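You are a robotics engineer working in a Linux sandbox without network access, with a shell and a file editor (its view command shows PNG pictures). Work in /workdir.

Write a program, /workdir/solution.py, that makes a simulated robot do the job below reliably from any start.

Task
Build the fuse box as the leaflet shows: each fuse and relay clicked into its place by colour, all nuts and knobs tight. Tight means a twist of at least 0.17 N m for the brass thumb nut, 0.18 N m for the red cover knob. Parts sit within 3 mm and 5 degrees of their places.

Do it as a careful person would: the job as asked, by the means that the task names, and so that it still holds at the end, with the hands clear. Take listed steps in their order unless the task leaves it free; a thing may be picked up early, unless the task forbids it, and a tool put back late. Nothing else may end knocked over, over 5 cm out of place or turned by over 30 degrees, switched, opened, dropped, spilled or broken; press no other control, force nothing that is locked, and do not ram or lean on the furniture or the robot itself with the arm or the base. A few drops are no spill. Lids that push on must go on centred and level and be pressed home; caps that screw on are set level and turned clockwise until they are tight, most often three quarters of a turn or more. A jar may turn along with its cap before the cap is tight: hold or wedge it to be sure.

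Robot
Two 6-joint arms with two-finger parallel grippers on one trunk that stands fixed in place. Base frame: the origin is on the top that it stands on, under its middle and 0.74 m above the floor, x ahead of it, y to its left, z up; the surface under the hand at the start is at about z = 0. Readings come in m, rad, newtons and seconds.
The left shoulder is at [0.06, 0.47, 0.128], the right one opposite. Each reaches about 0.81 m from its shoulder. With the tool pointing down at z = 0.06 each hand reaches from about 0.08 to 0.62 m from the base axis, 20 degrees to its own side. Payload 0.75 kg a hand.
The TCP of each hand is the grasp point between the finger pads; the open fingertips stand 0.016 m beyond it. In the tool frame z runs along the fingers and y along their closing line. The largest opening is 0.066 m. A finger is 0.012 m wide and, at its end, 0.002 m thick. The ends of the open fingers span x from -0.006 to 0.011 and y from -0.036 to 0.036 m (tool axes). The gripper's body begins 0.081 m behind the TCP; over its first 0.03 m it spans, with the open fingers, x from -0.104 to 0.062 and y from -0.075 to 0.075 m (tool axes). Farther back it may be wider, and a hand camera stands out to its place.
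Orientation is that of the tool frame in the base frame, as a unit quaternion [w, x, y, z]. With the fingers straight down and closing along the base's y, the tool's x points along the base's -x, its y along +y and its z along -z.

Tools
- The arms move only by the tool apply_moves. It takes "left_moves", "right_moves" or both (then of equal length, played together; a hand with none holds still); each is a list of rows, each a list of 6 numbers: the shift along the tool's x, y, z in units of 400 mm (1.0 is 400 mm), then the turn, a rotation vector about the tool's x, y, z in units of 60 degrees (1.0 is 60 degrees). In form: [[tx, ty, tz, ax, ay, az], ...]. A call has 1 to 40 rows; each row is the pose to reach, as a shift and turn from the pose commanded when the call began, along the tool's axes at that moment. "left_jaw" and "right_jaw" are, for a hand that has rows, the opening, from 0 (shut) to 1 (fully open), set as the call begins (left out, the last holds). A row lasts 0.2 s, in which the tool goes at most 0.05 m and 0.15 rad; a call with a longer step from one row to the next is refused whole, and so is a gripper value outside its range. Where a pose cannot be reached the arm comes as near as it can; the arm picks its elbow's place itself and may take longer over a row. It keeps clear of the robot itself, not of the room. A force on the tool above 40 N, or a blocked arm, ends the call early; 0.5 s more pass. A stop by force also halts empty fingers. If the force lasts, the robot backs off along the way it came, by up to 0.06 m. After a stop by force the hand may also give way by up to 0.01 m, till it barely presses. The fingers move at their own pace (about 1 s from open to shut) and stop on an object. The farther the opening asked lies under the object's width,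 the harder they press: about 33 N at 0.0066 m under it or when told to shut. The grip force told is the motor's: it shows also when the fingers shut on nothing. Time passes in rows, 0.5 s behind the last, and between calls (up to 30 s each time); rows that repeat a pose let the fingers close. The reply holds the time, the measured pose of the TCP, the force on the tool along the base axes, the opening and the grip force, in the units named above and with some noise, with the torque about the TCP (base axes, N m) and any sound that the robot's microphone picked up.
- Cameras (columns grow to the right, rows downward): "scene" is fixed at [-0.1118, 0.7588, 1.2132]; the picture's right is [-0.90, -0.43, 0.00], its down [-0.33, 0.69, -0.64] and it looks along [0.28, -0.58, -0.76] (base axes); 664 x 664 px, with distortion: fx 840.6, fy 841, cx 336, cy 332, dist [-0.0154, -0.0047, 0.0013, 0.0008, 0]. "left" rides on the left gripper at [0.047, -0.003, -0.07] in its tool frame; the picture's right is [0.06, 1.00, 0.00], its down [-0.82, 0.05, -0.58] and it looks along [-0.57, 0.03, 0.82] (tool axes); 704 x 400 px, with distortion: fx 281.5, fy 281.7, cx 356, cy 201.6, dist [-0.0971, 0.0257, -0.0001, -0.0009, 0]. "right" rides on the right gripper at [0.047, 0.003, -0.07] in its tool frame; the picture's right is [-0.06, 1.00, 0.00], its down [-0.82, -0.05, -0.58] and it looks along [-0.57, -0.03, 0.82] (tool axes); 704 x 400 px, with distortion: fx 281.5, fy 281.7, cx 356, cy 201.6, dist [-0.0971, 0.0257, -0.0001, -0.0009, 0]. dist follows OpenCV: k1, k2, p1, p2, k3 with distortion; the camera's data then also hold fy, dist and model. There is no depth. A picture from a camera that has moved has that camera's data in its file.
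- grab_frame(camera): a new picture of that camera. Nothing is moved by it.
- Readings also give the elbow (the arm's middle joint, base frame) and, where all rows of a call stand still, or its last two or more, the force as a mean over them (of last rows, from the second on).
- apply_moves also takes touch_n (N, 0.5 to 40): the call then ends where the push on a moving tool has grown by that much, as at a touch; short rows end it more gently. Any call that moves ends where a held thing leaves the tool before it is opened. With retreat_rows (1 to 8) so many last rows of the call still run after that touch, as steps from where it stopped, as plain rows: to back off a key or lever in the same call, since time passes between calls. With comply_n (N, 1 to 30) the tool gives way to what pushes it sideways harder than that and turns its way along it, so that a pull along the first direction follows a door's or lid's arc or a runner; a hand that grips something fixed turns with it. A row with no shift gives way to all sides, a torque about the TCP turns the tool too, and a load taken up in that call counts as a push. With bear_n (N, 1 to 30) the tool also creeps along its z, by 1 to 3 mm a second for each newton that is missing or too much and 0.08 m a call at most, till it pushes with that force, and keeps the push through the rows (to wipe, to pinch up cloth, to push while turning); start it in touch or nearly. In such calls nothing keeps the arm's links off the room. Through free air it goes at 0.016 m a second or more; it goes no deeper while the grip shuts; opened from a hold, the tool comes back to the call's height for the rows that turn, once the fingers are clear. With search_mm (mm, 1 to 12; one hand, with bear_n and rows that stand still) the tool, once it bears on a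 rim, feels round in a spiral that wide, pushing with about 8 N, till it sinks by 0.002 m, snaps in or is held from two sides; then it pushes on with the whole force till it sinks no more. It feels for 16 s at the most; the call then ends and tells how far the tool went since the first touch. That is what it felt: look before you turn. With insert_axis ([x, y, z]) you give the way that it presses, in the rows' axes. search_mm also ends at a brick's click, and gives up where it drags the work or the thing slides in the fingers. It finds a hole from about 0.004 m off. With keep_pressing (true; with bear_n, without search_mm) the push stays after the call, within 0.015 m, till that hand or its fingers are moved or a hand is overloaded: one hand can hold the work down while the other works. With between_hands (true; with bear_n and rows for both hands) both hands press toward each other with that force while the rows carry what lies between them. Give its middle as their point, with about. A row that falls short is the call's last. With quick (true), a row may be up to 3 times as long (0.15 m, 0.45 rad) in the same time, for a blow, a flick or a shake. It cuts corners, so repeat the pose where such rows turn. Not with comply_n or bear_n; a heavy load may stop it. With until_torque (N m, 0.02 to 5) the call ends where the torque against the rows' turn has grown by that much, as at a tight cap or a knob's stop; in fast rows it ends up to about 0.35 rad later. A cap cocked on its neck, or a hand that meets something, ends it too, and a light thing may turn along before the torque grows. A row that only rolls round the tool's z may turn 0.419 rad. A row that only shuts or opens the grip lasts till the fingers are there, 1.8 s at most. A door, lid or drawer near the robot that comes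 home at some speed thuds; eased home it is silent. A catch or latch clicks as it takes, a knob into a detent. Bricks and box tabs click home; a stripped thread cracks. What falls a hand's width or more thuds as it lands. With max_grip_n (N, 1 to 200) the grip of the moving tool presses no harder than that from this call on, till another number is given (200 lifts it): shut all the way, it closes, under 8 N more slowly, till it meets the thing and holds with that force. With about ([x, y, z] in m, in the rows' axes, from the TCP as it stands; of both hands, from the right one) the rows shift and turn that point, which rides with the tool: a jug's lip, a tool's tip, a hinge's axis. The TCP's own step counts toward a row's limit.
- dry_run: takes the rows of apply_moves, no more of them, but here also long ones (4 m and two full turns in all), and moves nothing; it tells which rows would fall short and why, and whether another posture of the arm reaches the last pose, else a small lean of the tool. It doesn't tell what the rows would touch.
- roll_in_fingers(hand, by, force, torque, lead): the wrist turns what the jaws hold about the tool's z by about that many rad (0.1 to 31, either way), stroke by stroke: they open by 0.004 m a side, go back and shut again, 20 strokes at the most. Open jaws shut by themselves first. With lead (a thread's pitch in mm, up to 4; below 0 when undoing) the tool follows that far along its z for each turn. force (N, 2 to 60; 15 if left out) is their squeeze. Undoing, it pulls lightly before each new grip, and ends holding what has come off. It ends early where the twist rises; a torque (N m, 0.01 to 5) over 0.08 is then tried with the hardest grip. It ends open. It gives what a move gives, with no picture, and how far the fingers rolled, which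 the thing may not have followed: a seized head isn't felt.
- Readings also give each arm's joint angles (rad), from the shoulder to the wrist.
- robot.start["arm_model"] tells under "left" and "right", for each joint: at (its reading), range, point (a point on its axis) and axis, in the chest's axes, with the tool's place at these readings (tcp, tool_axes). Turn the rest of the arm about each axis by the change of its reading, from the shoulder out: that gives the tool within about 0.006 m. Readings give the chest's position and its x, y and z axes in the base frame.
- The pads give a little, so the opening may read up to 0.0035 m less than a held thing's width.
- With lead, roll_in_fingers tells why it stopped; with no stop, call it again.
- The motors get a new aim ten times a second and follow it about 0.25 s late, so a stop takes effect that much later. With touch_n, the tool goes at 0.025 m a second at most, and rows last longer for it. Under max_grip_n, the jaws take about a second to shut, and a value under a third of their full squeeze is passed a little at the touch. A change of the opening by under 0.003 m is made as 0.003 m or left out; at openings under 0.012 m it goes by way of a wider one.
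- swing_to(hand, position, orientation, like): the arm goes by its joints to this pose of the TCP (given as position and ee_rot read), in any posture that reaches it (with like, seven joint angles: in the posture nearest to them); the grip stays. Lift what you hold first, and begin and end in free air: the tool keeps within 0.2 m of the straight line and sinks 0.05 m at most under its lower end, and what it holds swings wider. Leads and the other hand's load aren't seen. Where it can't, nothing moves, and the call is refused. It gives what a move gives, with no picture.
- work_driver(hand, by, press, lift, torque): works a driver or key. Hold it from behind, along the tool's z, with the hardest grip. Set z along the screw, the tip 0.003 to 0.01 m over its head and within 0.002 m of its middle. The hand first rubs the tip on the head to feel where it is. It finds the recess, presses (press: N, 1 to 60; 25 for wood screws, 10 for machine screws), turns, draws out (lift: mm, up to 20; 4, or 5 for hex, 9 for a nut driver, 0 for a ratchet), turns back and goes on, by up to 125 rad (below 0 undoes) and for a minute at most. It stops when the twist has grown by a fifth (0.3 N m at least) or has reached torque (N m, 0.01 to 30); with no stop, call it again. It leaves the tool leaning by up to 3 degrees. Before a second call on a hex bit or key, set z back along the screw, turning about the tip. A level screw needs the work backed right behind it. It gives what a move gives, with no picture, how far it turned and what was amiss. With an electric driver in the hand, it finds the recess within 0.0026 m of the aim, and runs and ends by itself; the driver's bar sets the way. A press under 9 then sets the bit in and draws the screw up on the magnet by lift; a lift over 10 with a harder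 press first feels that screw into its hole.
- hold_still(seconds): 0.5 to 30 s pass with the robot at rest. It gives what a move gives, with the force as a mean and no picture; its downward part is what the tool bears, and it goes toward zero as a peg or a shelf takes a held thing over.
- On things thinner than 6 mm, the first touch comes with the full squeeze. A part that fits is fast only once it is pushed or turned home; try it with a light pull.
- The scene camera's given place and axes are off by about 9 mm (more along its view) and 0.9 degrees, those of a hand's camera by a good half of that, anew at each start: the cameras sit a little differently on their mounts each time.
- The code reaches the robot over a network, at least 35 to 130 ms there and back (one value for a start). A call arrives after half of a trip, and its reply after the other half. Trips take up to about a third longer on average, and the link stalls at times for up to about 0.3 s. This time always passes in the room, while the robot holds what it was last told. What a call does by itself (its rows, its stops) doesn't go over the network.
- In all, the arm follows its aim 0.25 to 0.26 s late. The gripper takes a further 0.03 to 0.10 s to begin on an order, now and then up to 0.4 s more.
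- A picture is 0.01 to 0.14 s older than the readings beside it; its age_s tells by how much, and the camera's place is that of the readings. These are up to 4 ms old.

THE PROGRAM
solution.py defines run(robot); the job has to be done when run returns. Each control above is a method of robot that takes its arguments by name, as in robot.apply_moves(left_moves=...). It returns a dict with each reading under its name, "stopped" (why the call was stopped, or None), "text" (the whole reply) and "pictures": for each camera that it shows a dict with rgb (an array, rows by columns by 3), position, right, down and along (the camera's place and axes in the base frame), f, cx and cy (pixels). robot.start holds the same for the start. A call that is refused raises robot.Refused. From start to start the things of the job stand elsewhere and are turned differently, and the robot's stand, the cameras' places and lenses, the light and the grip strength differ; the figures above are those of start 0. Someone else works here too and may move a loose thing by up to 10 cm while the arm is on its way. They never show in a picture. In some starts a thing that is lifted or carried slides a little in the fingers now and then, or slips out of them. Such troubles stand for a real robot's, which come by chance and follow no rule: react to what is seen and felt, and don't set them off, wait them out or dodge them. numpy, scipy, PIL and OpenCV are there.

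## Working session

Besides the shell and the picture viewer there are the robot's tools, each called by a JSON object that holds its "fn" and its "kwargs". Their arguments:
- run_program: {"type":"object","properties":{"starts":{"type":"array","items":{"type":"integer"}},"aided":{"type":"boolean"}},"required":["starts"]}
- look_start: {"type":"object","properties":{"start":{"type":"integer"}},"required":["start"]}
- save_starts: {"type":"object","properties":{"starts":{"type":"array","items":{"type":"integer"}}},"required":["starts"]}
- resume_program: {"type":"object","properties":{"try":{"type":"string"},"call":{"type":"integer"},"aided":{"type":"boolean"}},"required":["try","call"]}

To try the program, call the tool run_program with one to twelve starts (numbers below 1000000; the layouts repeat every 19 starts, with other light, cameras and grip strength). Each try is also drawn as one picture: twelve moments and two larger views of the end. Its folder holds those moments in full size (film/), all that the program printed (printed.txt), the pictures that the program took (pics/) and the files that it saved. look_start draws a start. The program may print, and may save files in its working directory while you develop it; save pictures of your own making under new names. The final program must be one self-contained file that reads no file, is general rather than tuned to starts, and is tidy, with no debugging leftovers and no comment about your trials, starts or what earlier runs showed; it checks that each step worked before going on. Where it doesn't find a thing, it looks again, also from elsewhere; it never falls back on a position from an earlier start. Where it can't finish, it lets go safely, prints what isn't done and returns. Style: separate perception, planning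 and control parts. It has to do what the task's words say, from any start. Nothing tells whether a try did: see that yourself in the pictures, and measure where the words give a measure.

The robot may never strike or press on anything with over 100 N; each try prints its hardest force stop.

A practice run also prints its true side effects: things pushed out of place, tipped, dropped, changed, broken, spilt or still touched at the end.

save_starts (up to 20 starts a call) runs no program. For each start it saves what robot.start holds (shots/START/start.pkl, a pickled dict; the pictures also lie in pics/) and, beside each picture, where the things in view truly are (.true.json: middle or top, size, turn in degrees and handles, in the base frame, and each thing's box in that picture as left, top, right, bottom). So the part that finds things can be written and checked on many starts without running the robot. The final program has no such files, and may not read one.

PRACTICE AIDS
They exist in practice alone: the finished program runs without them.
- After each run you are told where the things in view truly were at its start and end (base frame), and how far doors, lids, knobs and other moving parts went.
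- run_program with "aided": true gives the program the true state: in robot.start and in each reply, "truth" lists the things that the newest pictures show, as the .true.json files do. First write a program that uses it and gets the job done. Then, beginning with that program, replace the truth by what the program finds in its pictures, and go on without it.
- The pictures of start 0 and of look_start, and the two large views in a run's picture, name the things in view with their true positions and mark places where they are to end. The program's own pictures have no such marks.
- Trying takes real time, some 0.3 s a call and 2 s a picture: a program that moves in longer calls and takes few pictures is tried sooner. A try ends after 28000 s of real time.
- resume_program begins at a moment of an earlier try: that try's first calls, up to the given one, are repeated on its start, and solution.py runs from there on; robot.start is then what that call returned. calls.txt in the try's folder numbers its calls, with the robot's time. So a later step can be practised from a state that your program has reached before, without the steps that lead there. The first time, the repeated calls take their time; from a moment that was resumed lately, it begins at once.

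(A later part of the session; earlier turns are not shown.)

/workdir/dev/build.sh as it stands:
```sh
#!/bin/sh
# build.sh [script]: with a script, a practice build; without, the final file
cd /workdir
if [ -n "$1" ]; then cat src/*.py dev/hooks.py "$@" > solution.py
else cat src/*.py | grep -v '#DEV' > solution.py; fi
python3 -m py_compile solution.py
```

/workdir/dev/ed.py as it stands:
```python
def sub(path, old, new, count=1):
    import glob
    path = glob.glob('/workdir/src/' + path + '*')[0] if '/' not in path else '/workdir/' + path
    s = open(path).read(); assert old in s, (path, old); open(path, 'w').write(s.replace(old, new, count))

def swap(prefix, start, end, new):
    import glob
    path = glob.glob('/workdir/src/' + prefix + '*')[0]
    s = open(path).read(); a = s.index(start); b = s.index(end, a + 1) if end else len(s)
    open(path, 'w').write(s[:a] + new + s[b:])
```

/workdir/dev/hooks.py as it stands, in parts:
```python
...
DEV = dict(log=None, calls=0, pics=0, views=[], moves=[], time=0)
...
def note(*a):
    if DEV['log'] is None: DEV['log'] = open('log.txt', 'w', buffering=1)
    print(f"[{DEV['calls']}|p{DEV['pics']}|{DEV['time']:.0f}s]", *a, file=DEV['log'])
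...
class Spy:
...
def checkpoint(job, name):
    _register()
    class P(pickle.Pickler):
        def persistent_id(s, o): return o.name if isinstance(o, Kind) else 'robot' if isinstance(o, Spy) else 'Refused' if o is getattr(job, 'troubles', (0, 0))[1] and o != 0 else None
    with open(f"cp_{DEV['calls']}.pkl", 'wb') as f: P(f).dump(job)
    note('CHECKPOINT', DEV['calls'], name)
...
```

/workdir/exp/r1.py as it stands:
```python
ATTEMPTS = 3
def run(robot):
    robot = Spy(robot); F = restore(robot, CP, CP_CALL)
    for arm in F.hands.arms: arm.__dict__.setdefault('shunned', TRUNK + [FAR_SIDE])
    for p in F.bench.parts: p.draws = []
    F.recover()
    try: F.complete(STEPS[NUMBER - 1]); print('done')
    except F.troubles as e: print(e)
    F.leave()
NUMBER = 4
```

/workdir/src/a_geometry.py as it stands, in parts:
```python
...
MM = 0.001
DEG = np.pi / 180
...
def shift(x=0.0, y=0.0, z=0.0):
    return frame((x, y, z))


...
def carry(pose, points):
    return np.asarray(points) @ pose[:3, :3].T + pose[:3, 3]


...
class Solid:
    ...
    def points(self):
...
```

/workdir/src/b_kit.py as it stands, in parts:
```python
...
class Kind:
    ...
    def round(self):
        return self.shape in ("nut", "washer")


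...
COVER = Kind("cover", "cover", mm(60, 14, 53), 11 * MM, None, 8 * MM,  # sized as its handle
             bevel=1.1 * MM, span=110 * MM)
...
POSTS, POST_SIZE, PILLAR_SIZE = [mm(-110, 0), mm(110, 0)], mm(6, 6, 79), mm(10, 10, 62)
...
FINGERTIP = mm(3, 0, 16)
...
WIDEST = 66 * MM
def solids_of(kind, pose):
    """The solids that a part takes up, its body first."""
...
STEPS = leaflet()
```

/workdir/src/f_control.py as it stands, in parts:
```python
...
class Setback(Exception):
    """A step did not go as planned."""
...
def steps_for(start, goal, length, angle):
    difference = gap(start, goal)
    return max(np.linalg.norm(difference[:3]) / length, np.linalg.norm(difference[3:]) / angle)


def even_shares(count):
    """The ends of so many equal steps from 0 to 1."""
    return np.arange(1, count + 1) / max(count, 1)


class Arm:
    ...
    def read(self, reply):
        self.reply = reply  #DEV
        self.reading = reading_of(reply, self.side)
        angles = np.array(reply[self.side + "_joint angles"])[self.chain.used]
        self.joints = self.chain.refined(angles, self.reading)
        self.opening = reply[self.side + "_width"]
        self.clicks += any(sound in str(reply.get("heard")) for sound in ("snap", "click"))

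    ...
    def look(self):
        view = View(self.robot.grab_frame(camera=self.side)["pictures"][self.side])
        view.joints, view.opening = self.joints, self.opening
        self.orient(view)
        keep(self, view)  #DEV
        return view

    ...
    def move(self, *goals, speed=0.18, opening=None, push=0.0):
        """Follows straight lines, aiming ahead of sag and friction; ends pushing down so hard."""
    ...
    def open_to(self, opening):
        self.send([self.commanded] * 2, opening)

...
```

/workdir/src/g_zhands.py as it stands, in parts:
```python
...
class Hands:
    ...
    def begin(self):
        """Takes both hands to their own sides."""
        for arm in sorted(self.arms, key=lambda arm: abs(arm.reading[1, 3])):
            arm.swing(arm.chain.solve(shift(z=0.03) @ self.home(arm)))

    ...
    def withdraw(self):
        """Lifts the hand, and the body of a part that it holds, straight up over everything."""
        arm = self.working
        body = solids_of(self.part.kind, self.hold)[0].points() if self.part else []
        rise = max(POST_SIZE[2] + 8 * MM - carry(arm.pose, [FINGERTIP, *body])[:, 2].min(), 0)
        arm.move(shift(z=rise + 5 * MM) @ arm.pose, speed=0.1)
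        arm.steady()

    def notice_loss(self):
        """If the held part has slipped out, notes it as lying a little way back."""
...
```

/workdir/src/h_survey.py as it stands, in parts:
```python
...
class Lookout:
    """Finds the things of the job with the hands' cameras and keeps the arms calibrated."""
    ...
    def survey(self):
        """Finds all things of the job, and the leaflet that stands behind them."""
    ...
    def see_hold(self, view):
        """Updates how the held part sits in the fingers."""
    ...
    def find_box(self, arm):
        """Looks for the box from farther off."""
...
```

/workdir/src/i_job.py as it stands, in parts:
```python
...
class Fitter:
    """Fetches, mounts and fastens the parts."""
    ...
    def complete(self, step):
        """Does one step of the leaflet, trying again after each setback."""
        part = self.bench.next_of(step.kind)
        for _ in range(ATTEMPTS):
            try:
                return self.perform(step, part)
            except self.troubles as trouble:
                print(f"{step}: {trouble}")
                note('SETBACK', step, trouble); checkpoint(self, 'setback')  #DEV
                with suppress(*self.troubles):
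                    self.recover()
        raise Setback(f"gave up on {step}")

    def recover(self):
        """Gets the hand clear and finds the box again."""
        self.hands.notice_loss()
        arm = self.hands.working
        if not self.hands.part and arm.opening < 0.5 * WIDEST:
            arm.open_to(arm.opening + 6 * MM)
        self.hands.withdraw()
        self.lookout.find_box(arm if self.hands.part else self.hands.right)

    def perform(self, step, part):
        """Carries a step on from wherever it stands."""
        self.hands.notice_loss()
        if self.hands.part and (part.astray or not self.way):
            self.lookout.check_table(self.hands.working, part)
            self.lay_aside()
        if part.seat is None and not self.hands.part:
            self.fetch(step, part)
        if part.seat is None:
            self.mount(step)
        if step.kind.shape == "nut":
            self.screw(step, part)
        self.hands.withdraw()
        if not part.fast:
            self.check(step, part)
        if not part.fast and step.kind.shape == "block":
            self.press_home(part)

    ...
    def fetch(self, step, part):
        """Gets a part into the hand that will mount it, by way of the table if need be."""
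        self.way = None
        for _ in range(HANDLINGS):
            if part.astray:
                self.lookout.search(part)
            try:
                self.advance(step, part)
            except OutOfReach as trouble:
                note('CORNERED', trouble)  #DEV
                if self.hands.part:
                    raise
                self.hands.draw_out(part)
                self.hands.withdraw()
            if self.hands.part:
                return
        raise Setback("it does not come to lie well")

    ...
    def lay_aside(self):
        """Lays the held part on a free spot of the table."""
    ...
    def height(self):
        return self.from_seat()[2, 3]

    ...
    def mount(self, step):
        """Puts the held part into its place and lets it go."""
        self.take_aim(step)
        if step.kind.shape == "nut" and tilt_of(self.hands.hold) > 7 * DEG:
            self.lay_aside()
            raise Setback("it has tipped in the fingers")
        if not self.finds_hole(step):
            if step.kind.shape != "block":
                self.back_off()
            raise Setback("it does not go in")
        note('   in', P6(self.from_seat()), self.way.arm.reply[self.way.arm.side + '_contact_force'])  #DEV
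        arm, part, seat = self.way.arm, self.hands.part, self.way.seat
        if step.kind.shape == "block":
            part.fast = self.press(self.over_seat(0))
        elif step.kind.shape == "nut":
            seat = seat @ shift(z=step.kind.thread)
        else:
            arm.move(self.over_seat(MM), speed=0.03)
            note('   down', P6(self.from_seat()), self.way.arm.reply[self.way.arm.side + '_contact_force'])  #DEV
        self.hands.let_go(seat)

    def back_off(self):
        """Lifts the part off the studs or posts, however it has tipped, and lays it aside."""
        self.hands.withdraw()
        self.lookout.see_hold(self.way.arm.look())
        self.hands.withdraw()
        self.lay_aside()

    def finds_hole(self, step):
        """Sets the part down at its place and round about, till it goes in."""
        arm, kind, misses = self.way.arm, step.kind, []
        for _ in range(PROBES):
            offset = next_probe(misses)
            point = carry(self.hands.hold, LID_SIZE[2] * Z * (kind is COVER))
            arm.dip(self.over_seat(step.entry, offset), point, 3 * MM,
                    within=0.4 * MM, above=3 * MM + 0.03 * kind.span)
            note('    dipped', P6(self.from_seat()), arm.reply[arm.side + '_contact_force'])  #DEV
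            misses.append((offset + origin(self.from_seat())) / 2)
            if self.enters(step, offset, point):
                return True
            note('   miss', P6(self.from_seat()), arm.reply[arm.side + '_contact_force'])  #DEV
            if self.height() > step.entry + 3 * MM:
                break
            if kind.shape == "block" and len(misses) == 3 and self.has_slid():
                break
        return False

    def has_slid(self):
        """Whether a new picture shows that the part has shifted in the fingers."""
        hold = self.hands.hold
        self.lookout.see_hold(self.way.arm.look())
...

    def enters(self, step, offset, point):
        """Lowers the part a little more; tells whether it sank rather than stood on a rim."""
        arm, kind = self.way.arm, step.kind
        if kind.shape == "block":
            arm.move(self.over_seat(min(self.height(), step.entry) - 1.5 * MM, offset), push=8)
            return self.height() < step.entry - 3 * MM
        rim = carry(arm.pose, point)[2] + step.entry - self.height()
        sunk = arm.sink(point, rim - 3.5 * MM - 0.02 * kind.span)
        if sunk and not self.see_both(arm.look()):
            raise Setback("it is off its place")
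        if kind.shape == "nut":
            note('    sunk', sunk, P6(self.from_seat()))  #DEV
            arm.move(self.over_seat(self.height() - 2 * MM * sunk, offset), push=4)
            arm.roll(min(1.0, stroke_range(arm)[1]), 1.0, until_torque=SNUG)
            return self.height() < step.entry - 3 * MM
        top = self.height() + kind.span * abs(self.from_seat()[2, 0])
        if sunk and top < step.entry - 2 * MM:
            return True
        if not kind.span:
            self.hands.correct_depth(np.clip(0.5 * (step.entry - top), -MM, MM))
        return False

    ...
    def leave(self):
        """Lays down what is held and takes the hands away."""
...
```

```bash
cd /workdir/dev; cat > p28.py <<'EOF'
from ed import *
sub('g_z', '''        """Lifts the hand, and the body of a part that it holds, straight up over everything."""
        arm = self.working
        body = solids_of(self.part.kind, self.hold)[0].points() if self.part else []
        rise = max(POST_SIZE[2] + 8 * MM - carry(arm.pose, [FINGERTIP, *body])[:, 2].min(), 0)
        arm.move(shift(z=rise + 5 * MM) @ arm.pose, speed=0.1)
''', '''        """Lifts the hand and what it holds straight up over everything, or as high as it can."""
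        arm, start = self.working, self.working.pose
        body = solids_of(self.part.kind, self.hold)[0].points() if self.part else []
        rise = max(POST_SIZE[2] + 8 * MM - carry(start, [FINGERTIP, *body])[:, 2].min(), 0)
        for share in even_shares(5)[::-1]:
            with suppress(OutOfReach):
                arm.move(shift(z=share * (rise + 5 * MM)) @ start, speed=0.1)
                break
''')
sub('i_', '''                    self.recover()
''', '''                    self.recover(trouble)
''')
swap('i_', '    def recover(self):', '    def perform(', '''    def recover(self, trouble):
        """Gets the hand clear and finds the box again. Only a fuse or relay is kept in hand."""
        self.hands.notice_loss()
        arm, part = self.hands.working, self.hands.part
        if not part and arm.opening < 0.5 * WIDEST:
            arm.open_to(arm.opening + 6 * MM)
        self.hands.withdraw()
        if part and self.way and (part.kind.shape != "block" or isinstance(trouble, OutOfReach)):
            self.back_off()
        self.lookout.find_box(arm if self.hands.part else self.hands.right)

    def back_off(self):
        """Lifts the held part clear of the box, however it has tipped, and lays it aside."""
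        self.way = None
        with suppress(Setback):
            self.lookout.see_hold(self.hands.working.look())
        self.hands.withdraw()
        self.lay_aside()

''')
s = open('/workdir/src/i_job.py').read()
a = s.index('    def back_off(self):\n        """Lifts the part off the studs'); b = s.index('    def finds_hole')
open('/workdir/src/i_job.py', 'w').write(s[:a] + s[b:])
sub('i_', '''            self.lay_aside()
            raise Setback("it has tipped in the fingers")
        if not self.finds_hole(step):
            if step.kind.shape != "block":
                self.back_off()
''', '''            raise Setback("it has tipped in the fingers")
        if not self.finds_hole(step):
''')
sub('i_', '''                if self.hands.part:
                    raise
''', '''                if self.hands.part or part.kind is COVER:
                    raise
''')
sub('i_', '''        """Sets the part down at its place and round about, till it goes in."""
        arm, kind, misses = self.way.arm, step.kind, []
''', '''        """Sets the part down at its place and round about, till it goes in or shifts in hand."""
        arm, kind, hold, misses = self.way.arm, step.kind, self.hands.hold, []
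''')
swap('i_', '''            if self.height() > step.entry + 3 * MM:''', '''    def enters(''', '''            if self.height() > step.entry + 3 * MM:
                break
            if kind.shape == "block" and len(misses) == 3:
                self.lookout.see_hold(arm.look())
            if steps_for(hold, self.hands.hold, 2.5 * MM + 0.03 * kind.span, 5 * DEG) > 1:
                break
        return False

''')
EOF
python3 p28.py; cd ..; sed -i 's/F.recover()/F.recover(None)/' exp/r1.py; grep -n "recover" dev/mock*.py exp/*.py; dev/build.sh; python3 dev/lint.py | grep -v shadow; cd dev; OMP_NUM_THREADS=1 python3 mock3.py 17 6 | cut -c1-200
```

```text
exp/r1.py:6:    F.recover(None)
unused globals ['run']
unused methods ['run']
unused attrs set()
unused local box_model {'eye'}
lines 2841 {100: 0, 105: 0, 110: 0, 115: 0, 120: 0}
no doc ['__init__', '__init__', 'model', '__init__', '__init__']
17 [234. 246. -87.] l12 laid[ 150.  160. -110.] l12 cpu 4 []
17 [168. 208. -87.] l12 cpu 1 []
17 [234. 288. -87.] l16 laid[210. 180. -70.] l16 cpu 4 []
17 [217. 199. -87.] l8 cpu 1 []
17 [256. 306. -87.] l12 laid[ 150.  160. -110.] l12 cpu 4 []
6 [195. 195. -70.] r40 laid[210. 100.  70.] r12 cpu 4 []
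6 [154. 210. -70.] r40 cpu 1 []
6 [195. 152. -70.] r28 laid[190.  40.  70.] r-0 cpu 4 []
6 [208. 119. -70.] r20 cpu 1 []
6 [231. 132. -70.] r24 laid[190.  40.  70.] r-0 cpu 4 []
```

```bash
cd /workdir; cat > exp/full2.py <<'EOF'
_locate = Lookout.locate
def locate(self, arm, part, grip):
    _locate(self, arm, part, grip)
    if part.kind is COVER and DEV['offsets']:
        x = DEV['offsets'].pop(); part.pose = part.pose @ shift(x * MM); note('SABOTAGE', x)
Lookout.locate = locate
def run(robot):
    robot = Spy(robot); F = Fitter(robot); done = 0
    rng = np.random.default_rng(int(np.asarray(robot.start['pictures']['scene']['rgb']).sum()) % 100000)
    DEV['offsets'] = [int(rng.choice([-1, 1]) * rng.choice([12, 15, 18, 22, 22]))]
    try:
        F.hands.begin(); F.lookout.survey()
        for step in STEPS:
            checkpoint(F, str(step)); F.complete(step); done += 1
    except (*F.troubles, Lost) as e: note('STOPPED', e)
    except Exception: note('CRASH', traceback.format_exc()); print('CRASH')
    F.leave(); note('END'); builtins.print('done', done, 'time', round(DEV['time']))
import builtins
print = lambda *a, **k: builtins.print(*a, **k) if k else None
EOF
dev/build.sh exp/full2.py
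```

```text
(no output)
```

{"fn": "run_program", "kwargs": {"starts": [240,241,242,243,244,245,246,247,248,249,250,251], "aided": true}}

```text
start 240: the program ran to its end; ended at 2039 s after 981 calls; force stops 0; side effects: none; picture: runs/030_start240/film.png
truly, at the start (base frame, m): fuse box body middle [0.23, -0.068, 0.039], turned -81.0 degrees; main fuse middle [0.385, 0.123, 0.014], turned -100.0 degrees; flat washer middle [0.358, 0.165, 0.016], turned -90.0 degrees; flat washer middle [0.402, 0.165, 0.016], turned -90.0 degrees; clear cover middle [0.137, 0.225, 0.026], turned -111.0 degrees; red blade fuse middle [0.225, -0.442, 0.022], turned -90.0 degrees; yellow blade fuse middle [0.225, -0.302, 0.022], turned -90.0 degrees; green blade fuse middle [0.225, -0.498, 0.022], turned -90.0 degrees; orange blade fuse middle [0.225, -0.358, 0.022], turned -90.0 degrees; yellow blade fuse middle [0.225, -0.386, 0.022], turned -90.0 degrees; red blade fuse middle [0.225, -0.33, 0.022], turned -90.0 degrees; orange blade fuse middle [0.225, -0.47, 0.022], turned -90.0 degrees; green blade fuse middle [0.225, -0.414, 0.022], turned -90.0 degrees; grey power relay middle [0.295, -0.429, 0.024], turned -90.0 degrees; blue power relay middle [0.295, -0.313, 0.024], turned -90.0 degrees; blue power relay middle [0.295, -0.487, 0.024], turned -90.0 degrees
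truly, at the end (base frame, m): fuse box body middle [0.218, -0.054, 0.039], turned -87.0 degrees; main fuse middle [0.189, -0.126, 0.041], turned -87.0 degrees; flat washer middle [0.163, -0.128, 0.04], turned 26.0 degrees; clear cover middle [0.185, -0.057, 0.056], turned -87.0 degrees; red blade fuse middle [0.16, -0.055, 0.03], turned -87.0 degrees; yellow blade fuse middle [0.156, 0.004, 0.03], turned -87.0 degrees; green blade fuse middle [0.161, -0.085, 0.03], turned -87.0 degrees; orange blade fuse middle [0.158, -0.026, 0.03], turned -87.0 degrees; yellow blade fuse middle [0.159, -0.041, 0.03], turned -87.0 degrees; red blade fuse middle [0.156, 0.019, 0.03], turned -87.0 degrees; orange blade fuse middle [0.161, -0.07, 0.03], turned -87.0 degrees; green blade fuse middle [0.157, -0.011, 0.03], turned -87.0 degrees; grey power relay middle [0.206, 0.018, 0.032], turned -87.0 degrees; blue power relay middle [0.207, -0.014, 0.032], turned -87.0 degrees; blue power relay middle [0.209, -0.046, 0.032], turned -87.0 degrees; white power relay middle [0.211, -0.078, 0.032], turned -87.0 degrees
done 20 time 2039

start 241: the program ran to its end; ended at 2269 s after 1162 calls; force stops 0; side effects: none; picture: runs/030_start241/film.png
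truly, at the start (base frame, m): fuse box body middle [0.329, -0.042, 0.039], turned -94.0 degrees; main fuse middle [0.383, 0.173, 0.014], turned -97.0 degrees; flat washer middle [0.358, 0.215, 0.016], turned -90.0 degrees; flat washer middle [0.402, 0.215, 0.016], turned -90.0 degrees; clear cover middle [0.217, 0.257, 0.026], turned -79.0 degrees; red blade fuse middle [0.225, -0.392, 0.022], turned -90.0 degrees; yellow blade fuse middle [0.225, -0.252, 0.022], turned -90.0 degrees; green blade fuse middle [0.225, -0.448, 0.022], turned -90.0 degrees; orange blade fuse middle [0.225, -0.308, 0.022], turned -90.0 degrees; yellow blade fuse middle [0.225, -0.336, 0.022], turned -90.0 degrees; red blade fuse middle [0.225, -0.28, 0.022], turned -90.0 degrees; orange blade fuse middle [0.225, -0.42, 0.022], turned -90.0 degrees; green blade fuse middle [0.225, -0.364, 0.022], turned -90.0 degrees; grey power relay middle [0.295, -0.379, 0.024], turned -90.0 degrees; blue power relay middle [0.295, -0.263, 0.024], turned -90.0 degrees; blue power relay middle [0.295, -0.437, 0.024], turned -90.0 degrees
truly, at the end (base frame, m): fuse box body middle [0.31, -0.046, 0.039], turned -99.0 degrees; main fuse middle [0.265, -0.111, 0.041], turned -100.0 degrees; flat washer middle [0.24, -0.106, 0.04], turned -126.0 degrees; clear cover middle [0.277, -0.041, 0.056], turned -100.0 degrees; red blade fuse middle [0.253, -0.035, 0.03], turned -99.0 degrees; yellow blade fuse middle [0.263, 0.024, 0.03], turned -99.0 degrees; green blade fuse middle [0.248, -0.064, 0.03], turned -99.0 degrees; orange blade fuse middle [0.258, -0.005, 0.03], turned -99.0 degrees; yellow blade fuse middle [0.256, -0.02, 0.03], turned -99.0 degrees; red blade fuse middle [0.266, 0.039,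 0.03], turned -99.0 degrees; orange blade fuse middle [0.251, -0.05, 0.03], turned -99.0 degrees; green blade fuse middle [0.261, 0.01, 0.03], turned -99.0 degrees; grey power relay middle [0.314, 0.026, 0.032], turned -99.0 degrees; blue power relay middle [0.309, -0.005, 0.032], turned -99.0 degrees; blue power relay middle [0.304, -0.037, 0.032], turned -99.0 degrees; white power relay middle [0.298, -0.068, 0.032], turned -99.0 degrees
done 20 time 2270

start 242: the program ran to its end; ended at 1899 s after 945 calls; force stops 0; side effects: none; picture: runs/030_start242/film.png
truly, at the start (base frame, m): fuse box body middle [0.247, -0.135, 0.039], turned -75.0 degrees; main fuse middle [0.38, 0.069, 0.014], turned -97.0 degrees; flat washer middle [0.358, 0.115, 0.016], turned -90.0 degrees; flat washer middle [0.402, 0.115, 0.016], turned -90.0 degrees; clear cover middle [0.174, 0.167, 0.026], turned -102.0 degrees; red blade fuse middle [0.225, -0.492, 0.022], turned -90.0 degrees; yellow blade fuse middle [0.225, -0.352, 0.022], turned -90.0 degrees; green blade fuse middle [0.225, -0.548, 0.022], turned -90.0 degrees; orange blade fuse middle [0.225, -0.408, 0.022], turned -90.0 degrees; yellow blade fuse middle [0.225, -0.436, 0.022], turned -90.0 degrees; red blade fuse middle [0.225, -0.38, 0.022], turned -90.0 degrees; orange blade fuse middle [0.225, -0.52, 0.022], turned -90.0 degrees; green blade fuse middle [0.225, -0.464, 0.022], turned -90.0 degrees; grey power relay middle [0.295, -0.479, 0.024], turned -90.0 degrees; blue power relay middle [0.295, -0.363, 0.024], turned -90.0 degrees; blue power relay middle [0.295, -0.537, 0.024], turned -90.0 degrees
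truly, at the end (base frame, m): fuse box body middle [0.24, -0.136, 0.039], turned -80.0 degrees; main fuse middle [0.219, -0.212, 0.041], turned -81.0 degrees; clear cover middle [0.207, -0.142, 0.056], turned -80.0 degrees; red blade fuse middle [0.182, -0.144, 0.03], turned -80.0 degrees; yellow blade fuse middle [0.172, -0.085, 0.03], turned -80.0 degrees; green blade fuse middle [0.187, -0.174, 0.03], turned -80.0 degrees; orange blade fuse middle [0.177, -0.115, 0.03], turned -80.0 degrees; yellow blade fuse middle [0.179, -0.13, 0.03], turned -80.0 degrees; red blade fuse middle [0.169, -0.071, 0.03], turned -80.0 degrees; orange blade fuse middle [0.185, -0.159, 0.03], turned -80.0 degrees; green blade fuse middle [0.174, -0.1, 0.03], turned -80.0 degrees; grey power relay middle [0.219, -0.066, 0.032], turned -80.0 degrees; blue power relay middle [0.224, -0.098, 0.032], turned -80.0 degrees; blue power relay middle [0.23, -0.129, 0.032], turned -80.0 degrees; white power relay middle [0.235, -0.161, 0.032], turned -80.0 degrees; red cover knob middle [0.225, -0.251, 0.072], turned -96.0 degrees
done 20 time 1899

start 243: the program ran to its end; ended at 2334 s after 1257 calls; force stops 0; side effects: none; picture: runs/030_start243/film.png
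truly, at the start (base frame, m): fuse box body middle [0.317, -0.143, 0.039], turned -115.0 degrees; main fuse middle [0.385, 0.067, 0.014], turned -82.0 degrees; flat washer middle [0.358, 0.115, 0.016], turned -90.0 degrees; flat washer middle [0.402, 0.115, 0.016], turned -90.0 degrees; clear cover middle [0.23, 0.197, 0.026], turned -75.0 degrees; red blade fuse middle [0.225, -0.492, 0.022], turned -90.0 degrees; yellow blade fuse middle [0.225, -0.352, 0.022], turned -90.0 degrees; green blade fuse middle [0.225, -0.548, 0.022], turned -90.0 degrees; orange blade fuse middle [0.225, -0.408, 0.022], turned -90.0 degrees; yellow blade fuse middle [0.225, -0.436, 0.022], turned -90.0 degrees; red blade fuse middle [0.225, -0.38, 0.022], turned -90.0 degrees; orange blade fuse middle [0.225, -0.52, 0.022], turned -90.0 degrees; green blade fuse middle [0.225, -0.464, 0.022], turned -90.0 degrees; grey power relay middle [0.295, -0.479, 0.024], turned -90.0 degrees; blue power relay middle [0.295, -0.363, 0.024], turned -90.0 degrees; blue power relay middle [0.295, -0.537, 0.024], turned -90.0 degrees
truly, at the end (base frame, m): fuse box body middle [0.294, -0.169, 0.039], turned -126.0 degrees; main fuse middle [0.226, -0.206, 0.041], turned -126.0 degrees; clear cover middle [0.267, -0.15, 0.056], turned -125.0 degrees; red blade fuse middle [0.249, -0.133, 0.03], turned -126.0 degrees; yellow blade fuse middle [0.283, -0.084, 0.03], turned -126.0 degrees; green blade fuse middle [0.231, -0.158, 0.03], turned -126.0 degrees; orange blade fuse middle [0.266, -0.109, 0.03], turned -126.0 degrees; yellow blade fuse middle [0.257, -0.121, 0.03], turned -126.0 degrees; red blade fuse middle [0.293, -0.073, 0.03], turned -126.0 degrees; orange blade fuse middle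 [0.24, -0.146, 0.03], turned -126.0 degrees; green blade fuse middle [0.275, -0.097, 0.03], turned -126.0 degrees; grey power relay middle [0.331, -0.105, 0.032], turned -126.0 degrees; blue power relay middle [0.312, -0.131, 0.032], turned -126.0 degrees; blue power relay middle [0.293, -0.157, 0.032], turned -126.0 degrees; white power relay middle [0.274, -0.183, 0.032], turned -126.0 degrees; brass thumb nut middle [0.205, -0.192, 0.048], turned -120.0 degrees
done 20 time 2334

start 244: the program ran to its end; ended at 1953 s after 983 calls; force stops 1, the hardest at 49 N; side effects: none; picture: runs/030_start244/film.png
truly, at the start (base frame, m): fuse box body middle [0.31, -0.124, 0.039], turned -83.0 degrees; main fuse middle [0.377, 0.073, 0.014], turned -87.0 degrees; flat washer middle [0.35, 0.129, 0.007], turned -84.0 degrees; flat washer middle [0.408, 0.13, 0.007], turned -95.0 degrees; clear cover middle [0.172, 0.186, 0.026], turned -107.0 degrees; red blade fuse middle [0.225, -0.492, 0.022], turned -90.0 degrees; yellow blade fuse middle [0.225, -0.352, 0.022], turned -90.0 degrees; green blade fuse middle [0.225, -0.548, 0.022], turned -90.0 degrees; orange blade fuse middle [0.225, -0.408, 0.022], turned -90.0 degrees; yellow blade fuse middle [0.225, -0.436, 0.022], turned -90.0 degrees; red blade fuse middle [0.225, -0.38, 0.022], turned -90.0 degrees; orange blade fuse middle [0.225, -0.52, 0.022], turned -90.0 degrees; green blade fuse middle [0.225, -0.464, 0.022], turned -90.0 degrees; grey power relay middle [0.295, -0.479, 0.024], turned -90.0 degrees; blue power relay middle [0.295, -0.363, 0.024], turned -90.0 degrees; blue power relay middle [0.295, -0.537, 0.024], turned -90.0 degrees
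truly, at the end (base frame, m): fuse box body middle [0.3, -0.118, 0.039], turned -86.0 degrees; main fuse middle [0.271, -0.19, 0.041], turned -87.0 degrees; flat washer middle [0.296, -0.189, 0.04], turned -109.0 degrees; clear cover middle [0.267, -0.119, 0.056], turned -86.0 degrees; red blade fuse middle [0.241, -0.12, 0.03], turned -86.0 degrees; yellow blade fuse middle [0.237, -0.06, 0.03], turned -86.0 degrees; green blade fuse middle [0.243, -0.15, 0.03], turned -86.0 degrees; orange blade fuse middle [0.24, -0.09, 0.03], turned -86.0 degrees; yellow blade fuse middle [0.24, -0.105, 0.03], turned -86.0 degrees; red blade fuse middle [0.237, -0.045, 0.03], turned -86.0 degrees; orange blade fuse middle [0.242, -0.135, 0.03], turned -86.0 degrees; green blade fuse middle [0.238, -0.075, 0.03], turned -86.0 degrees; grey power relay middle [0.287, -0.046, 0.032], turned -86.0 degrees; blue power relay middle [0.289, -0.078, 0.032], turned -86.0 degrees; blue power relay middle [0.291, -0.11, 0.032], turned -86.0 degrees; white power relay middle [0.293, -0.142, 0.032], turned -86.0 degrees
done 20 time 1953

start 245: the program ran to its end; ended at 1996 s after 1017 calls; force stops 0; side effects: none; picture: runs/030_start245/film.png
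truly, at the start (base frame, m): fuse box body middle [0.297, -0.072, 0.039], turned -84.0 degrees; main fuse middle [0.38, 0.166, 0.014], turned -88.0 degrees; flat washer middle [0.358, 0.231, 0.007], turned -76.0 degrees; flat washer middle [0.402, 0.215, 0.016], turned -90.0 degrees; clear cover middle [0.234, 0.246, 0.026], turned -87.0 degrees; red blade fuse middle [0.225, -0.392, 0.022], turned -90.0 degrees; yellow blade fuse middle [0.225, -0.252, 0.022], turned -90.0 degrees; green blade fuse middle [0.225, -0.448, 0.022], turned -90.0 degrees; orange blade fuse middle [0.225, -0.308, 0.022], turned -90.0 degrees; yellow blade fuse middle [0.225, -0.336, 0.022], turned -90.0 degrees; red blade fuse middle [0.225, -0.28, 0.022], turned -90.0 degrees; orange blade fuse middle [0.225, -0.42, 0.022], turned -90.0 degrees; green blade fuse middle [0.225, -0.364, 0.022], turned -90.0 degrees; grey power relay middle [0.295, -0.379, 0.024], turned -90.0 degrees; blue power relay middle [0.295, -0.263, 0.024], turned -90.0 degrees; blue power relay middle [0.295, -0.437, 0.024], turned -90.0 degrees
truly, at the end (base frame, m): fuse box body middle [0.284, -0.071, 0.039], turned -87.0 degrees; main fuse middle [0.255, -0.143, 0.041], turned -87.0 degrees; flat washer middle [0.229, -0.145, 0.04], turned -100.0 degrees; flat washer middle [0.28, -0.142, 0.04], turned -109.0 degrees; clear cover middle [0.251, -0.072, 0.056], turned -86.0 degrees; red blade fuse middle [0.226, -0.072, 0.03], turned -87.0 degrees; yellow blade fuse middle [0.222, -0.012, 0.03], turned -87.0 degrees; green blade fuse middle [0.227, -0.102, 0.03], turned -87.0 degrees; orange blade fuse middle [0.224, -0.042, 0.03], turned -87.0 degrees; yellow blade fuse middle [0.225, -0.057, 0.03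], turned -87.0 degrees; red blade fuse middle [0.221, 0.003, 0.03], turned -87.0 degrees; orange blade fuse middle [0.227, -0.087, 0.03], turned -87.0 degrees; green blade fuse middle [0.223, -0.027, 0.03], turned -87.0 degrees; grey power relay middle [0.272, 0.001, 0.032], turned -87.0 degrees; blue power relay middle [0.273, -0.031, 0.032], turned -87.0 degrees; blue power relay middle [0.275, -0.063, 0.032], turned -87.0 degrees
done 20 time 1996

start 246: the program ran to its end; ended at 1974 s after 987 calls; force stops 0; side effects: none; picture: runs/030_start246/film.png
truly, at the start (base frame, m): fuse box body middle [0.314, -0.179, 0.039], turned -105.0 degrees; main fuse middle [0.38, 0.059, 0.014], turned -87.0 degrees; flat washer middle [0.352, 0.098, 0.007], turned -82.0 degrees; flat washer middle [0.402, 0.115, 0.016], turned -90.0 degrees; clear cover middle [0.178, 0.168, 0.026], turned -61.0 degrees; red blade fuse middle [0.225, -0.492, 0.022], turned -90.0 degrees; yellow blade fuse middle [0.225, -0.352, 0.022], turned -90.0 degrees; green blade fuse middle [0.225, -0.548, 0.022], turned -90.0 degrees; orange blade fuse middle [0.225, -0.408, 0.022], turned -90.0 degrees; yellow blade fuse middle [0.225, -0.436, 0.022], turned -90.0 degrees; red blade fuse middle [0.225, -0.38, 0.022], turned -90.0 degrees; orange blade fuse middle [0.225, -0.52, 0.022], turned -90.0 degrees; green blade fuse middle [0.225, -0.464, 0.022], turned -90.0 degrees; grey power relay middle [0.295, -0.479, 0.024], turned -90.0 degrees; blue power relay middle [0.295, -0.363, 0.024], turned -90.0 degrees; blue power relay middle [0.295, -0.537, 0.024], turned -90.0 degrees
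truly, at the end (base frame, m): fuse box body middle [0.3, -0.188, 0.039], turned -107.0 degrees; main fuse middle [0.247, -0.247, 0.041], turned -107.0 degrees; flat washer middle [0.271, -0.254, 0.04], turned -130.0 degrees; clear cover middle [0.268, -0.178, 0.056], turned -107.0 degrees; red blade fuse middle [0.244, -0.169, 0.03], turned -107.0 degrees; yellow blade fuse middle [0.261, -0.112, 0.03], turned -107.0 degrees; green blade fuse middle [0.235, -0.198, 0.03], turned -107.0 degrees; orange blade fuse middle [0.253, -0.14, 0.03], turned -107.0 degrees; yellow blade fuse middle [0.248, -0.155, 0.03], turned -107.0 degrees; red blade fuse middle [0.266, -0.097, 0.03], turned -107.0 degrees; orange blade fuse middle [0.24, -0.183, 0.03], turned -107.0 degrees; green blade fuse middle [0.257, -0.126, 0.03], turned -107.0 degrees; grey power relay middle [0.312, -0.116, 0.032], turned -107.0 degrees; blue power relay middle [0.304, -0.147, 0.032], turned -107.0 degrees; blue power relay middle [0.294, -0.177, 0.032], turned -107.0 degrees; white power relay middle [0.285, -0.208, 0.032], turned -107.0 degrees
done 20 time 1974

start 247: the program ran to its end; ended at 1878 s after 957 calls; force stops 0; side effects: none; picture: runs/030_start247/film.png
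truly, at the start (base frame, m): fuse box body middle [0.268, -0.143, 0.039], turned -63.0 degrees; main fuse middle [0.38, 0.068, 0.014], turned -89.0 degrees; flat washer middle [0.358, 0.115, 0.016], turned -90.0 degrees; flat washer middle [0.402, 0.115, 0.016], turned -90.0 degrees; clear cover middle [0.181, 0.175, 0.026], turned -88.0 degrees; red blade fuse middle [0.225, -0.492, 0.022], turned -90.0 degrees; yellow blade fuse middle [0.225, -0.352, 0.022], turned -90.0 degrees; green blade fuse middle [0.225, -0.548, 0.022], turned -90.0 degrees; orange blade fuse middle [0.225, -0.408, 0.022], turned -90.0 degrees; yellow blade fuse middle [0.225, -0.436, 0.022], turned -90.0 degrees; red blade fuse middle [0.225, -0.38, 0.022], turned -90.0 degrees; orange blade fuse middle [0.225, -0.52, 0.022], turned -90.0 degrees; green blade fuse middle [0.225, -0.464, 0.022], turned -90.0 degrees; grey power relay middle [0.295, -0.479, 0.024], turned -90.0 degrees; blue power relay middle [0.295, -0.363, 0.024], turned -90.0 degrees; blue power relay middle [0.295, -0.537, 0.024], turned -90.0 degrees
truly, at the end (base frame, m): fuse box body middle [0.259, -0.151, 0.039], turned -67.0 degrees; main fuse middle [0.256, -0.228, 0.041], turned -67.0 degrees; flat washer middle [0.279, -0.219, 0.04], turned -90.0 degrees; clear cover middle [0.228, -0.164, 0.056], turned -67.0 degrees; red blade fuse middle [0.205, -0.171, 0.03], turned -67.0 degrees; yellow blade fuse middle [0.181, -0.116, 0.03], turned -67.0 degrees; green blade fuse middle [0.216, -0.199, 0.03], turned -67.0 degrees; orange blade fuse middle [0.193, -0.144, 0.03], turned -67.0 degrees; yellow blade fuse middle [0.199, -0.158, 0.03], turned -67.0 degrees; red blade fuse middle [0.176, -0.102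, 0.03], turned -67.0 degrees; orange blade fuse middle [0.21, -0.185, 0.03], turned -67.0 degrees; green blade fuse middle [0.188, -0.13, 0.03], turned -67.0 degrees; grey power relay middle [0.223, -0.087, 0.032], turned -67.0 degrees; blue power relay middle [0.236, -0.117, 0.032], turned -67.0 degrees; blue power relay middle [0.248, -0.146, 0.032], turned -67.0 degrees; white power relay middle [0.261, -0.176, 0.032], turned -67.0 degrees
done 20 time 1878

start 248: the program ran to its end; ended at 2038 s after 987 calls; force stops 0; side effects: none; picture: runs/030_start248/film.png
truly, at the start (base frame, m): fuse box body middle [0.247, -0.114, 0.039], turned -93.0 degrees; main fuse middle [0.375, 0.067, 0.014], turned -90.0 degrees; flat washer middle [0.368, 0.134, 0.007], turned -88.0 degrees; flat washer middle [0.404, 0.127, 0.012], turned -87.0 degrees; clear cover middle [0.15, 0.178, 0.026], turned -103.0 degrees; red blade fuse middle [0.225, -0.492, 0.022], turned -90.0 degrees; yellow blade fuse middle [0.225, -0.352, 0.022], turned -90.0 degrees; green blade fuse middle [0.225, -0.548, 0.022], turned -90.0 degrees; orange blade fuse middle [0.225, -0.408, 0.022], turned -90.0 degrees; yellow blade fuse middle [0.225, -0.436, 0.022], turned -90.0 degrees; red blade fuse middle [0.225, -0.38, 0.022], turned -90.0 degrees; orange blade fuse middle [0.225, -0.52, 0.022], turned -90.0 degrees; green blade fuse middle [0.225, -0.464, 0.022], turned -90.0 degrees; grey power relay middle [0.295, -0.479, 0.024], turned -90.0 degrees; blue power relay middle [0.295, -0.363, 0.024], turned -90.0 degrees; blue power relay middle [0.295, -0.537, 0.024], turned -90.0 degrees
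truly, at the end (base frame, m): fuse box body middle [0.233, -0.121, 0.039], turned -96.0 degrees; main fuse middle [0.192, -0.187, 0.041], turned -96.0 degrees; flat washer middle [0.166, -0.185, 0.04], turned -30.0 degrees; clear cover middle [0.2, -0.117, 0.056], turned -96.0 degrees; red blade fuse middle [0.176, -0.113, 0.03], turned -96.0 degrees; yellow blade fuse middle [0.182, -0.053, 0.03], turned -96.0 degrees; green blade fuse middle [0.172, -0.142, 0.03], turned -96.0 degrees; orange blade fuse middle [0.179, -0.083, 0.03], turned -96.0 degrees; yellow blade fuse middle [0.177, -0.098, 0.03], turned -96.0 degrees; red blade fuse middle [0.184, -0.038, 0.03], turned -96.0 degrees; orange blade fuse middle [0.174, -0.128, 0.03], turned -96.0 degrees; green blade fuse middle [0.18, -0.068, 0.03], turned -96.0 degrees; grey power relay middle [0.233, -0.048, 0.032], turned -96.0 degrees; blue power relay middle [0.229, -0.08, 0.032], turned -96.0 degrees; blue power relay middle [0.225, -0.112, 0.032], turned -96.0 degrees; white power relay middle [0.222, -0.143, 0.032], turned -96.0 degrees
done 20 time 2038

start 249: the program ran to its end; ended at 2056 s after 1059 calls; force stops 0; side effects: none; picture: runs/030_start249/film.png
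truly, at the start (base frame, m): fuse box body middle [0.182, -0.123, 0.039], turned -77.0 degrees; main fuse middle [0.384, 0.112, 0.014], turned -80.0 degrees; flat washer middle [0.356, 0.153, 0.012], turned -78.0 degrees; flat washer middle [0.404, 0.184, 0.007], turned -92.0 degrees; clear cover middle [0.127, 0.221, 0.026], turned -73.0 degrees; red blade fuse middle [0.225, -0.442, 0.022], turned -90.0 degrees; yellow blade fuse middle [0.225, -0.302, 0.022], turned -90.0 degrees; green blade fuse middle [0.225, -0.498, 0.022], turned -90.0 degrees; orange blade fuse middle [0.225, -0.358, 0.022], turned -90.0 degrees; yellow blade fuse middle [0.225, -0.386, 0.022], turned -90.0 degrees; red blade fuse middle [0.225, -0.33, 0.022], turned -90.0 degrees; orange blade fuse middle [0.225, -0.47, 0.022], turned -90.0 degrees; green blade fuse middle [0.225, -0.414, 0.022], turned -90.0 degrees; grey power relay middle [0.295, -0.429, 0.024], turned -90.0 degrees; blue power relay middle [0.295, -0.313, 0.024], turned -90.0 degrees; blue power relay middle [0.295, -0.487, 0.024], turned -90.0 degrees
truly, at the end (base frame, m): fuse box body middle [0.179, -0.13, 0.039], turned -83.0 degrees; main fuse middle [0.155, -0.204, 0.041], turned -83.0 degrees; clear cover middle [0.146, -0.134, 0.056], turned -82.0 degrees; red blade fuse middle [0.121, -0.135, 0.03], turned -83.0 degrees; yellow blade fuse middle [0.114, -0.076, 0.03], turned -83.0 degrees; green blade fuse middle [0.125, -0.165, 0.03], turned -83.0 degrees; orange blade fuse middle [0.118, -0.106, 0.03], turned -83.0 degrees; yellow blade fuse middle [0.119, -0.121, 0.03], turned -83.0 degrees; red blade fuse middle [0.112, -0.061, 0.03], turned -83.0 degrees; orange blade fuse middle [0.123, -0.15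, 0.03], turned -83.0 degrees; green blade fuse middle [0.116, -0.091, 0.03], turned -83.0 degrees; grey power relay middle [0.162, -0.059, 0.032], turned -83.0 degrees; blue power relay middle [0.166, -0.091, 0.032], turned -83.0 degrees; blue power relay middle [0.17, -0.123, 0.032], turned -83.0 degrees; white power relay middle [0.174, -0.155, 0.032], turned -83.0 degrees; brass thumb nut middle [0.129, -0.208, 0.048], turned -99.0 degrees
done 20 time 2056

start 250: the program ran to its end; ended at 1922 s after 965 calls; force stops 0; side effects: none; picture: runs/030_start250/film.png
truly, at the start (base frame, m): fuse box body middle [0.33, -0.132, 0.039], turned -101.0 degrees; main fuse middle [0.385, 0.059, 0.014], turned -92.0 degrees; flat washer middle [0.358, 0.095, 0.007], turned -89.0 degrees; flat washer middle [0.397, 0.096, 0.007], turned -87.0 degrees; clear cover middle [0.197, 0.176, 0.026], turned -85.0 degrees; red blade fuse middle [0.225, -0.492, 0.022], turned -90.0 degrees; yellow blade fuse middle [0.225, -0.352, 0.022], turned -90.0 degrees; green blade fuse middle [0.225, -0.548, 0.022], turned -90.0 degrees; orange blade fuse middle [0.225, -0.408, 0.022], turned -90.0 degrees; yellow blade fuse middle [0.225, -0.436, 0.022], turned -90.0 degrees; red blade fuse middle [0.225, -0.38, 0.022], turned -90.0 degrees; orange blade fuse middle [0.225, -0.52, 0.022], turned -90.0 degrees; green blade fuse middle [0.225, -0.464, 0.022], turned -90.0 degrees; grey power relay middle [0.295, -0.479, 0.024], turned -90.0 degrees; blue power relay middle [0.295, -0.363, 0.024], turned -90.0 degrees; blue power relay middle [0.295, -0.537, 0.024], turned -90.0 degrees
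truly, at the end (base frame, m): fuse box body middle [0.312, -0.142, 0.039], turned -103.0 degrees; main fuse middle [0.263, -0.203, 0.041], turned -103.0 degrees; flat washer middle [0.288, -0.209, 0.04], turned -127.0 degrees; clear cover middle [0.279, -0.135, 0.056], turned -103.0 degrees; red blade fuse middle [0.255, -0.127, 0.03], turned -103.0 degrees; yellow blade fuse middle [0.269, -0.069, 0.03], turned -103.0 degrees; green blade fuse middle [0.249, -0.156, 0.03], turned -103.0 degrees; orange blade fuse middle [0.262, -0.098, 0.03], turned -103.0 degrees; yellow blade fuse middle [0.259, -0.112, 0.03], turned -103.0 degrees; red blade fuse middle [0.273, -0.054, 0.03], turned -103.0 degrees; orange blade fuse middle [0.252, -0.142, 0.03], turned -103.0 degrees; green blade fuse middle [0.266, -0.083, 0.03], turned -103.0 degrees; grey power relay middle [0.32, -0.07, 0.033], turned -103.0 degrees; blue power relay middle [0.313, -0.101, 0.032], turned -103.0 degrees; blue power relay middle [0.306, -0.132, 0.032], turned -103.0 degrees; white power relay middle [0.298, -0.163, 0.032], turned -103.0 degrees
done 20 time 1922

start 251: the program ran to its end; ended at 2409 s after 1292 calls; force stops 0; side effects: none; picture: runs/030_start251/film.png
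truly, at the start (base frame, m): fuse box body middle [0.199, -0.106, 0.039], turned -70.0 degrees; main fuse middle [0.381, 0.119, 0.014], turned -90.0 degrees; flat washer middle [0.358, 0.165, 0.016], turned -90.0 degrees; flat washer middle [0.402, 0.165, 0.016], turned -90.0 degrees; clear cover middle [0.127, 0.205, 0.026], turned -122.0 degrees; red blade fuse middle [0.225, -0.442, 0.022], turned -90.0 degrees; yellow blade fuse middle [0.225, -0.302, 0.022], turned -90.0 degrees; green blade fuse middle [0.225, -0.498, 0.022], turned -90.0 degrees; orange blade fuse middle [0.225, -0.358, 0.022], turned -90.0 degrees; yellow blade fuse middle [0.225, -0.386, 0.022], turned -90.0 degrees; red blade fuse middle [0.225, -0.33, 0.022], turned -90.0 degrees; orange blade fuse middle [0.225, -0.47, 0.022], turned -90.0 degrees; green blade fuse middle [0.225, -0.414, 0.022], turned -90.0 degrees; grey power relay middle [0.295, -0.429, 0.024], turned -90.0 degrees; blue power relay middle [0.295, -0.313, 0.024], turned -90.0 degrees; blue power relay middle [0.295, -0.487, 0.024], turned -90.0 degrees
truly, at the end (base frame, m): fuse box body middle [0.194, -0.116, 0.039], turned -76.0 degrees; main fuse middle [0.179, -0.192, 0.041], turned -76.0 degrees; clear cover middle [0.162, -0.125, 0.056], turned -76.0 degrees; red blade fuse middle [0.136, -0.128, 0.03], turned -76.0 degrees; yellow blade fuse middle [0.122, -0.07, 0.03], turned -76.0 degrees; green blade fuse middle [0.144, -0.157, 0.03], turned -76.0 degrees; orange blade fuse middle [0.129, -0.099, 0.03], turned -76.0 degrees; yellow blade fuse middle [0.133, -0.114, 0.03], turned -76.0 degrees; red blade fuse middle [0.118, -0.056, 0.03], turned -76.0 degrees; orange blade fuse middle [0.141,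 -0.143, 0.03], turned -76.0 degrees; green blade fuse middle [0.125, -0.085, 0.03], turned -76.0 degrees; grey power relay middle [0.168, -0.047, 0.032], turned -76.0 degrees; blue power relay middle [0.176, -0.078, 0.032], turned -76.0 degrees; blue power relay middle [0.184, -0.11, 0.032], turned -76.0 degrees; white power relay middle [0.192, -0.141, 0.032], turned -76.0 degrees; brass thumb nut middle [0.203, -0.187, 0.048], turned -93.0 degrees
done 20 time 2409
```

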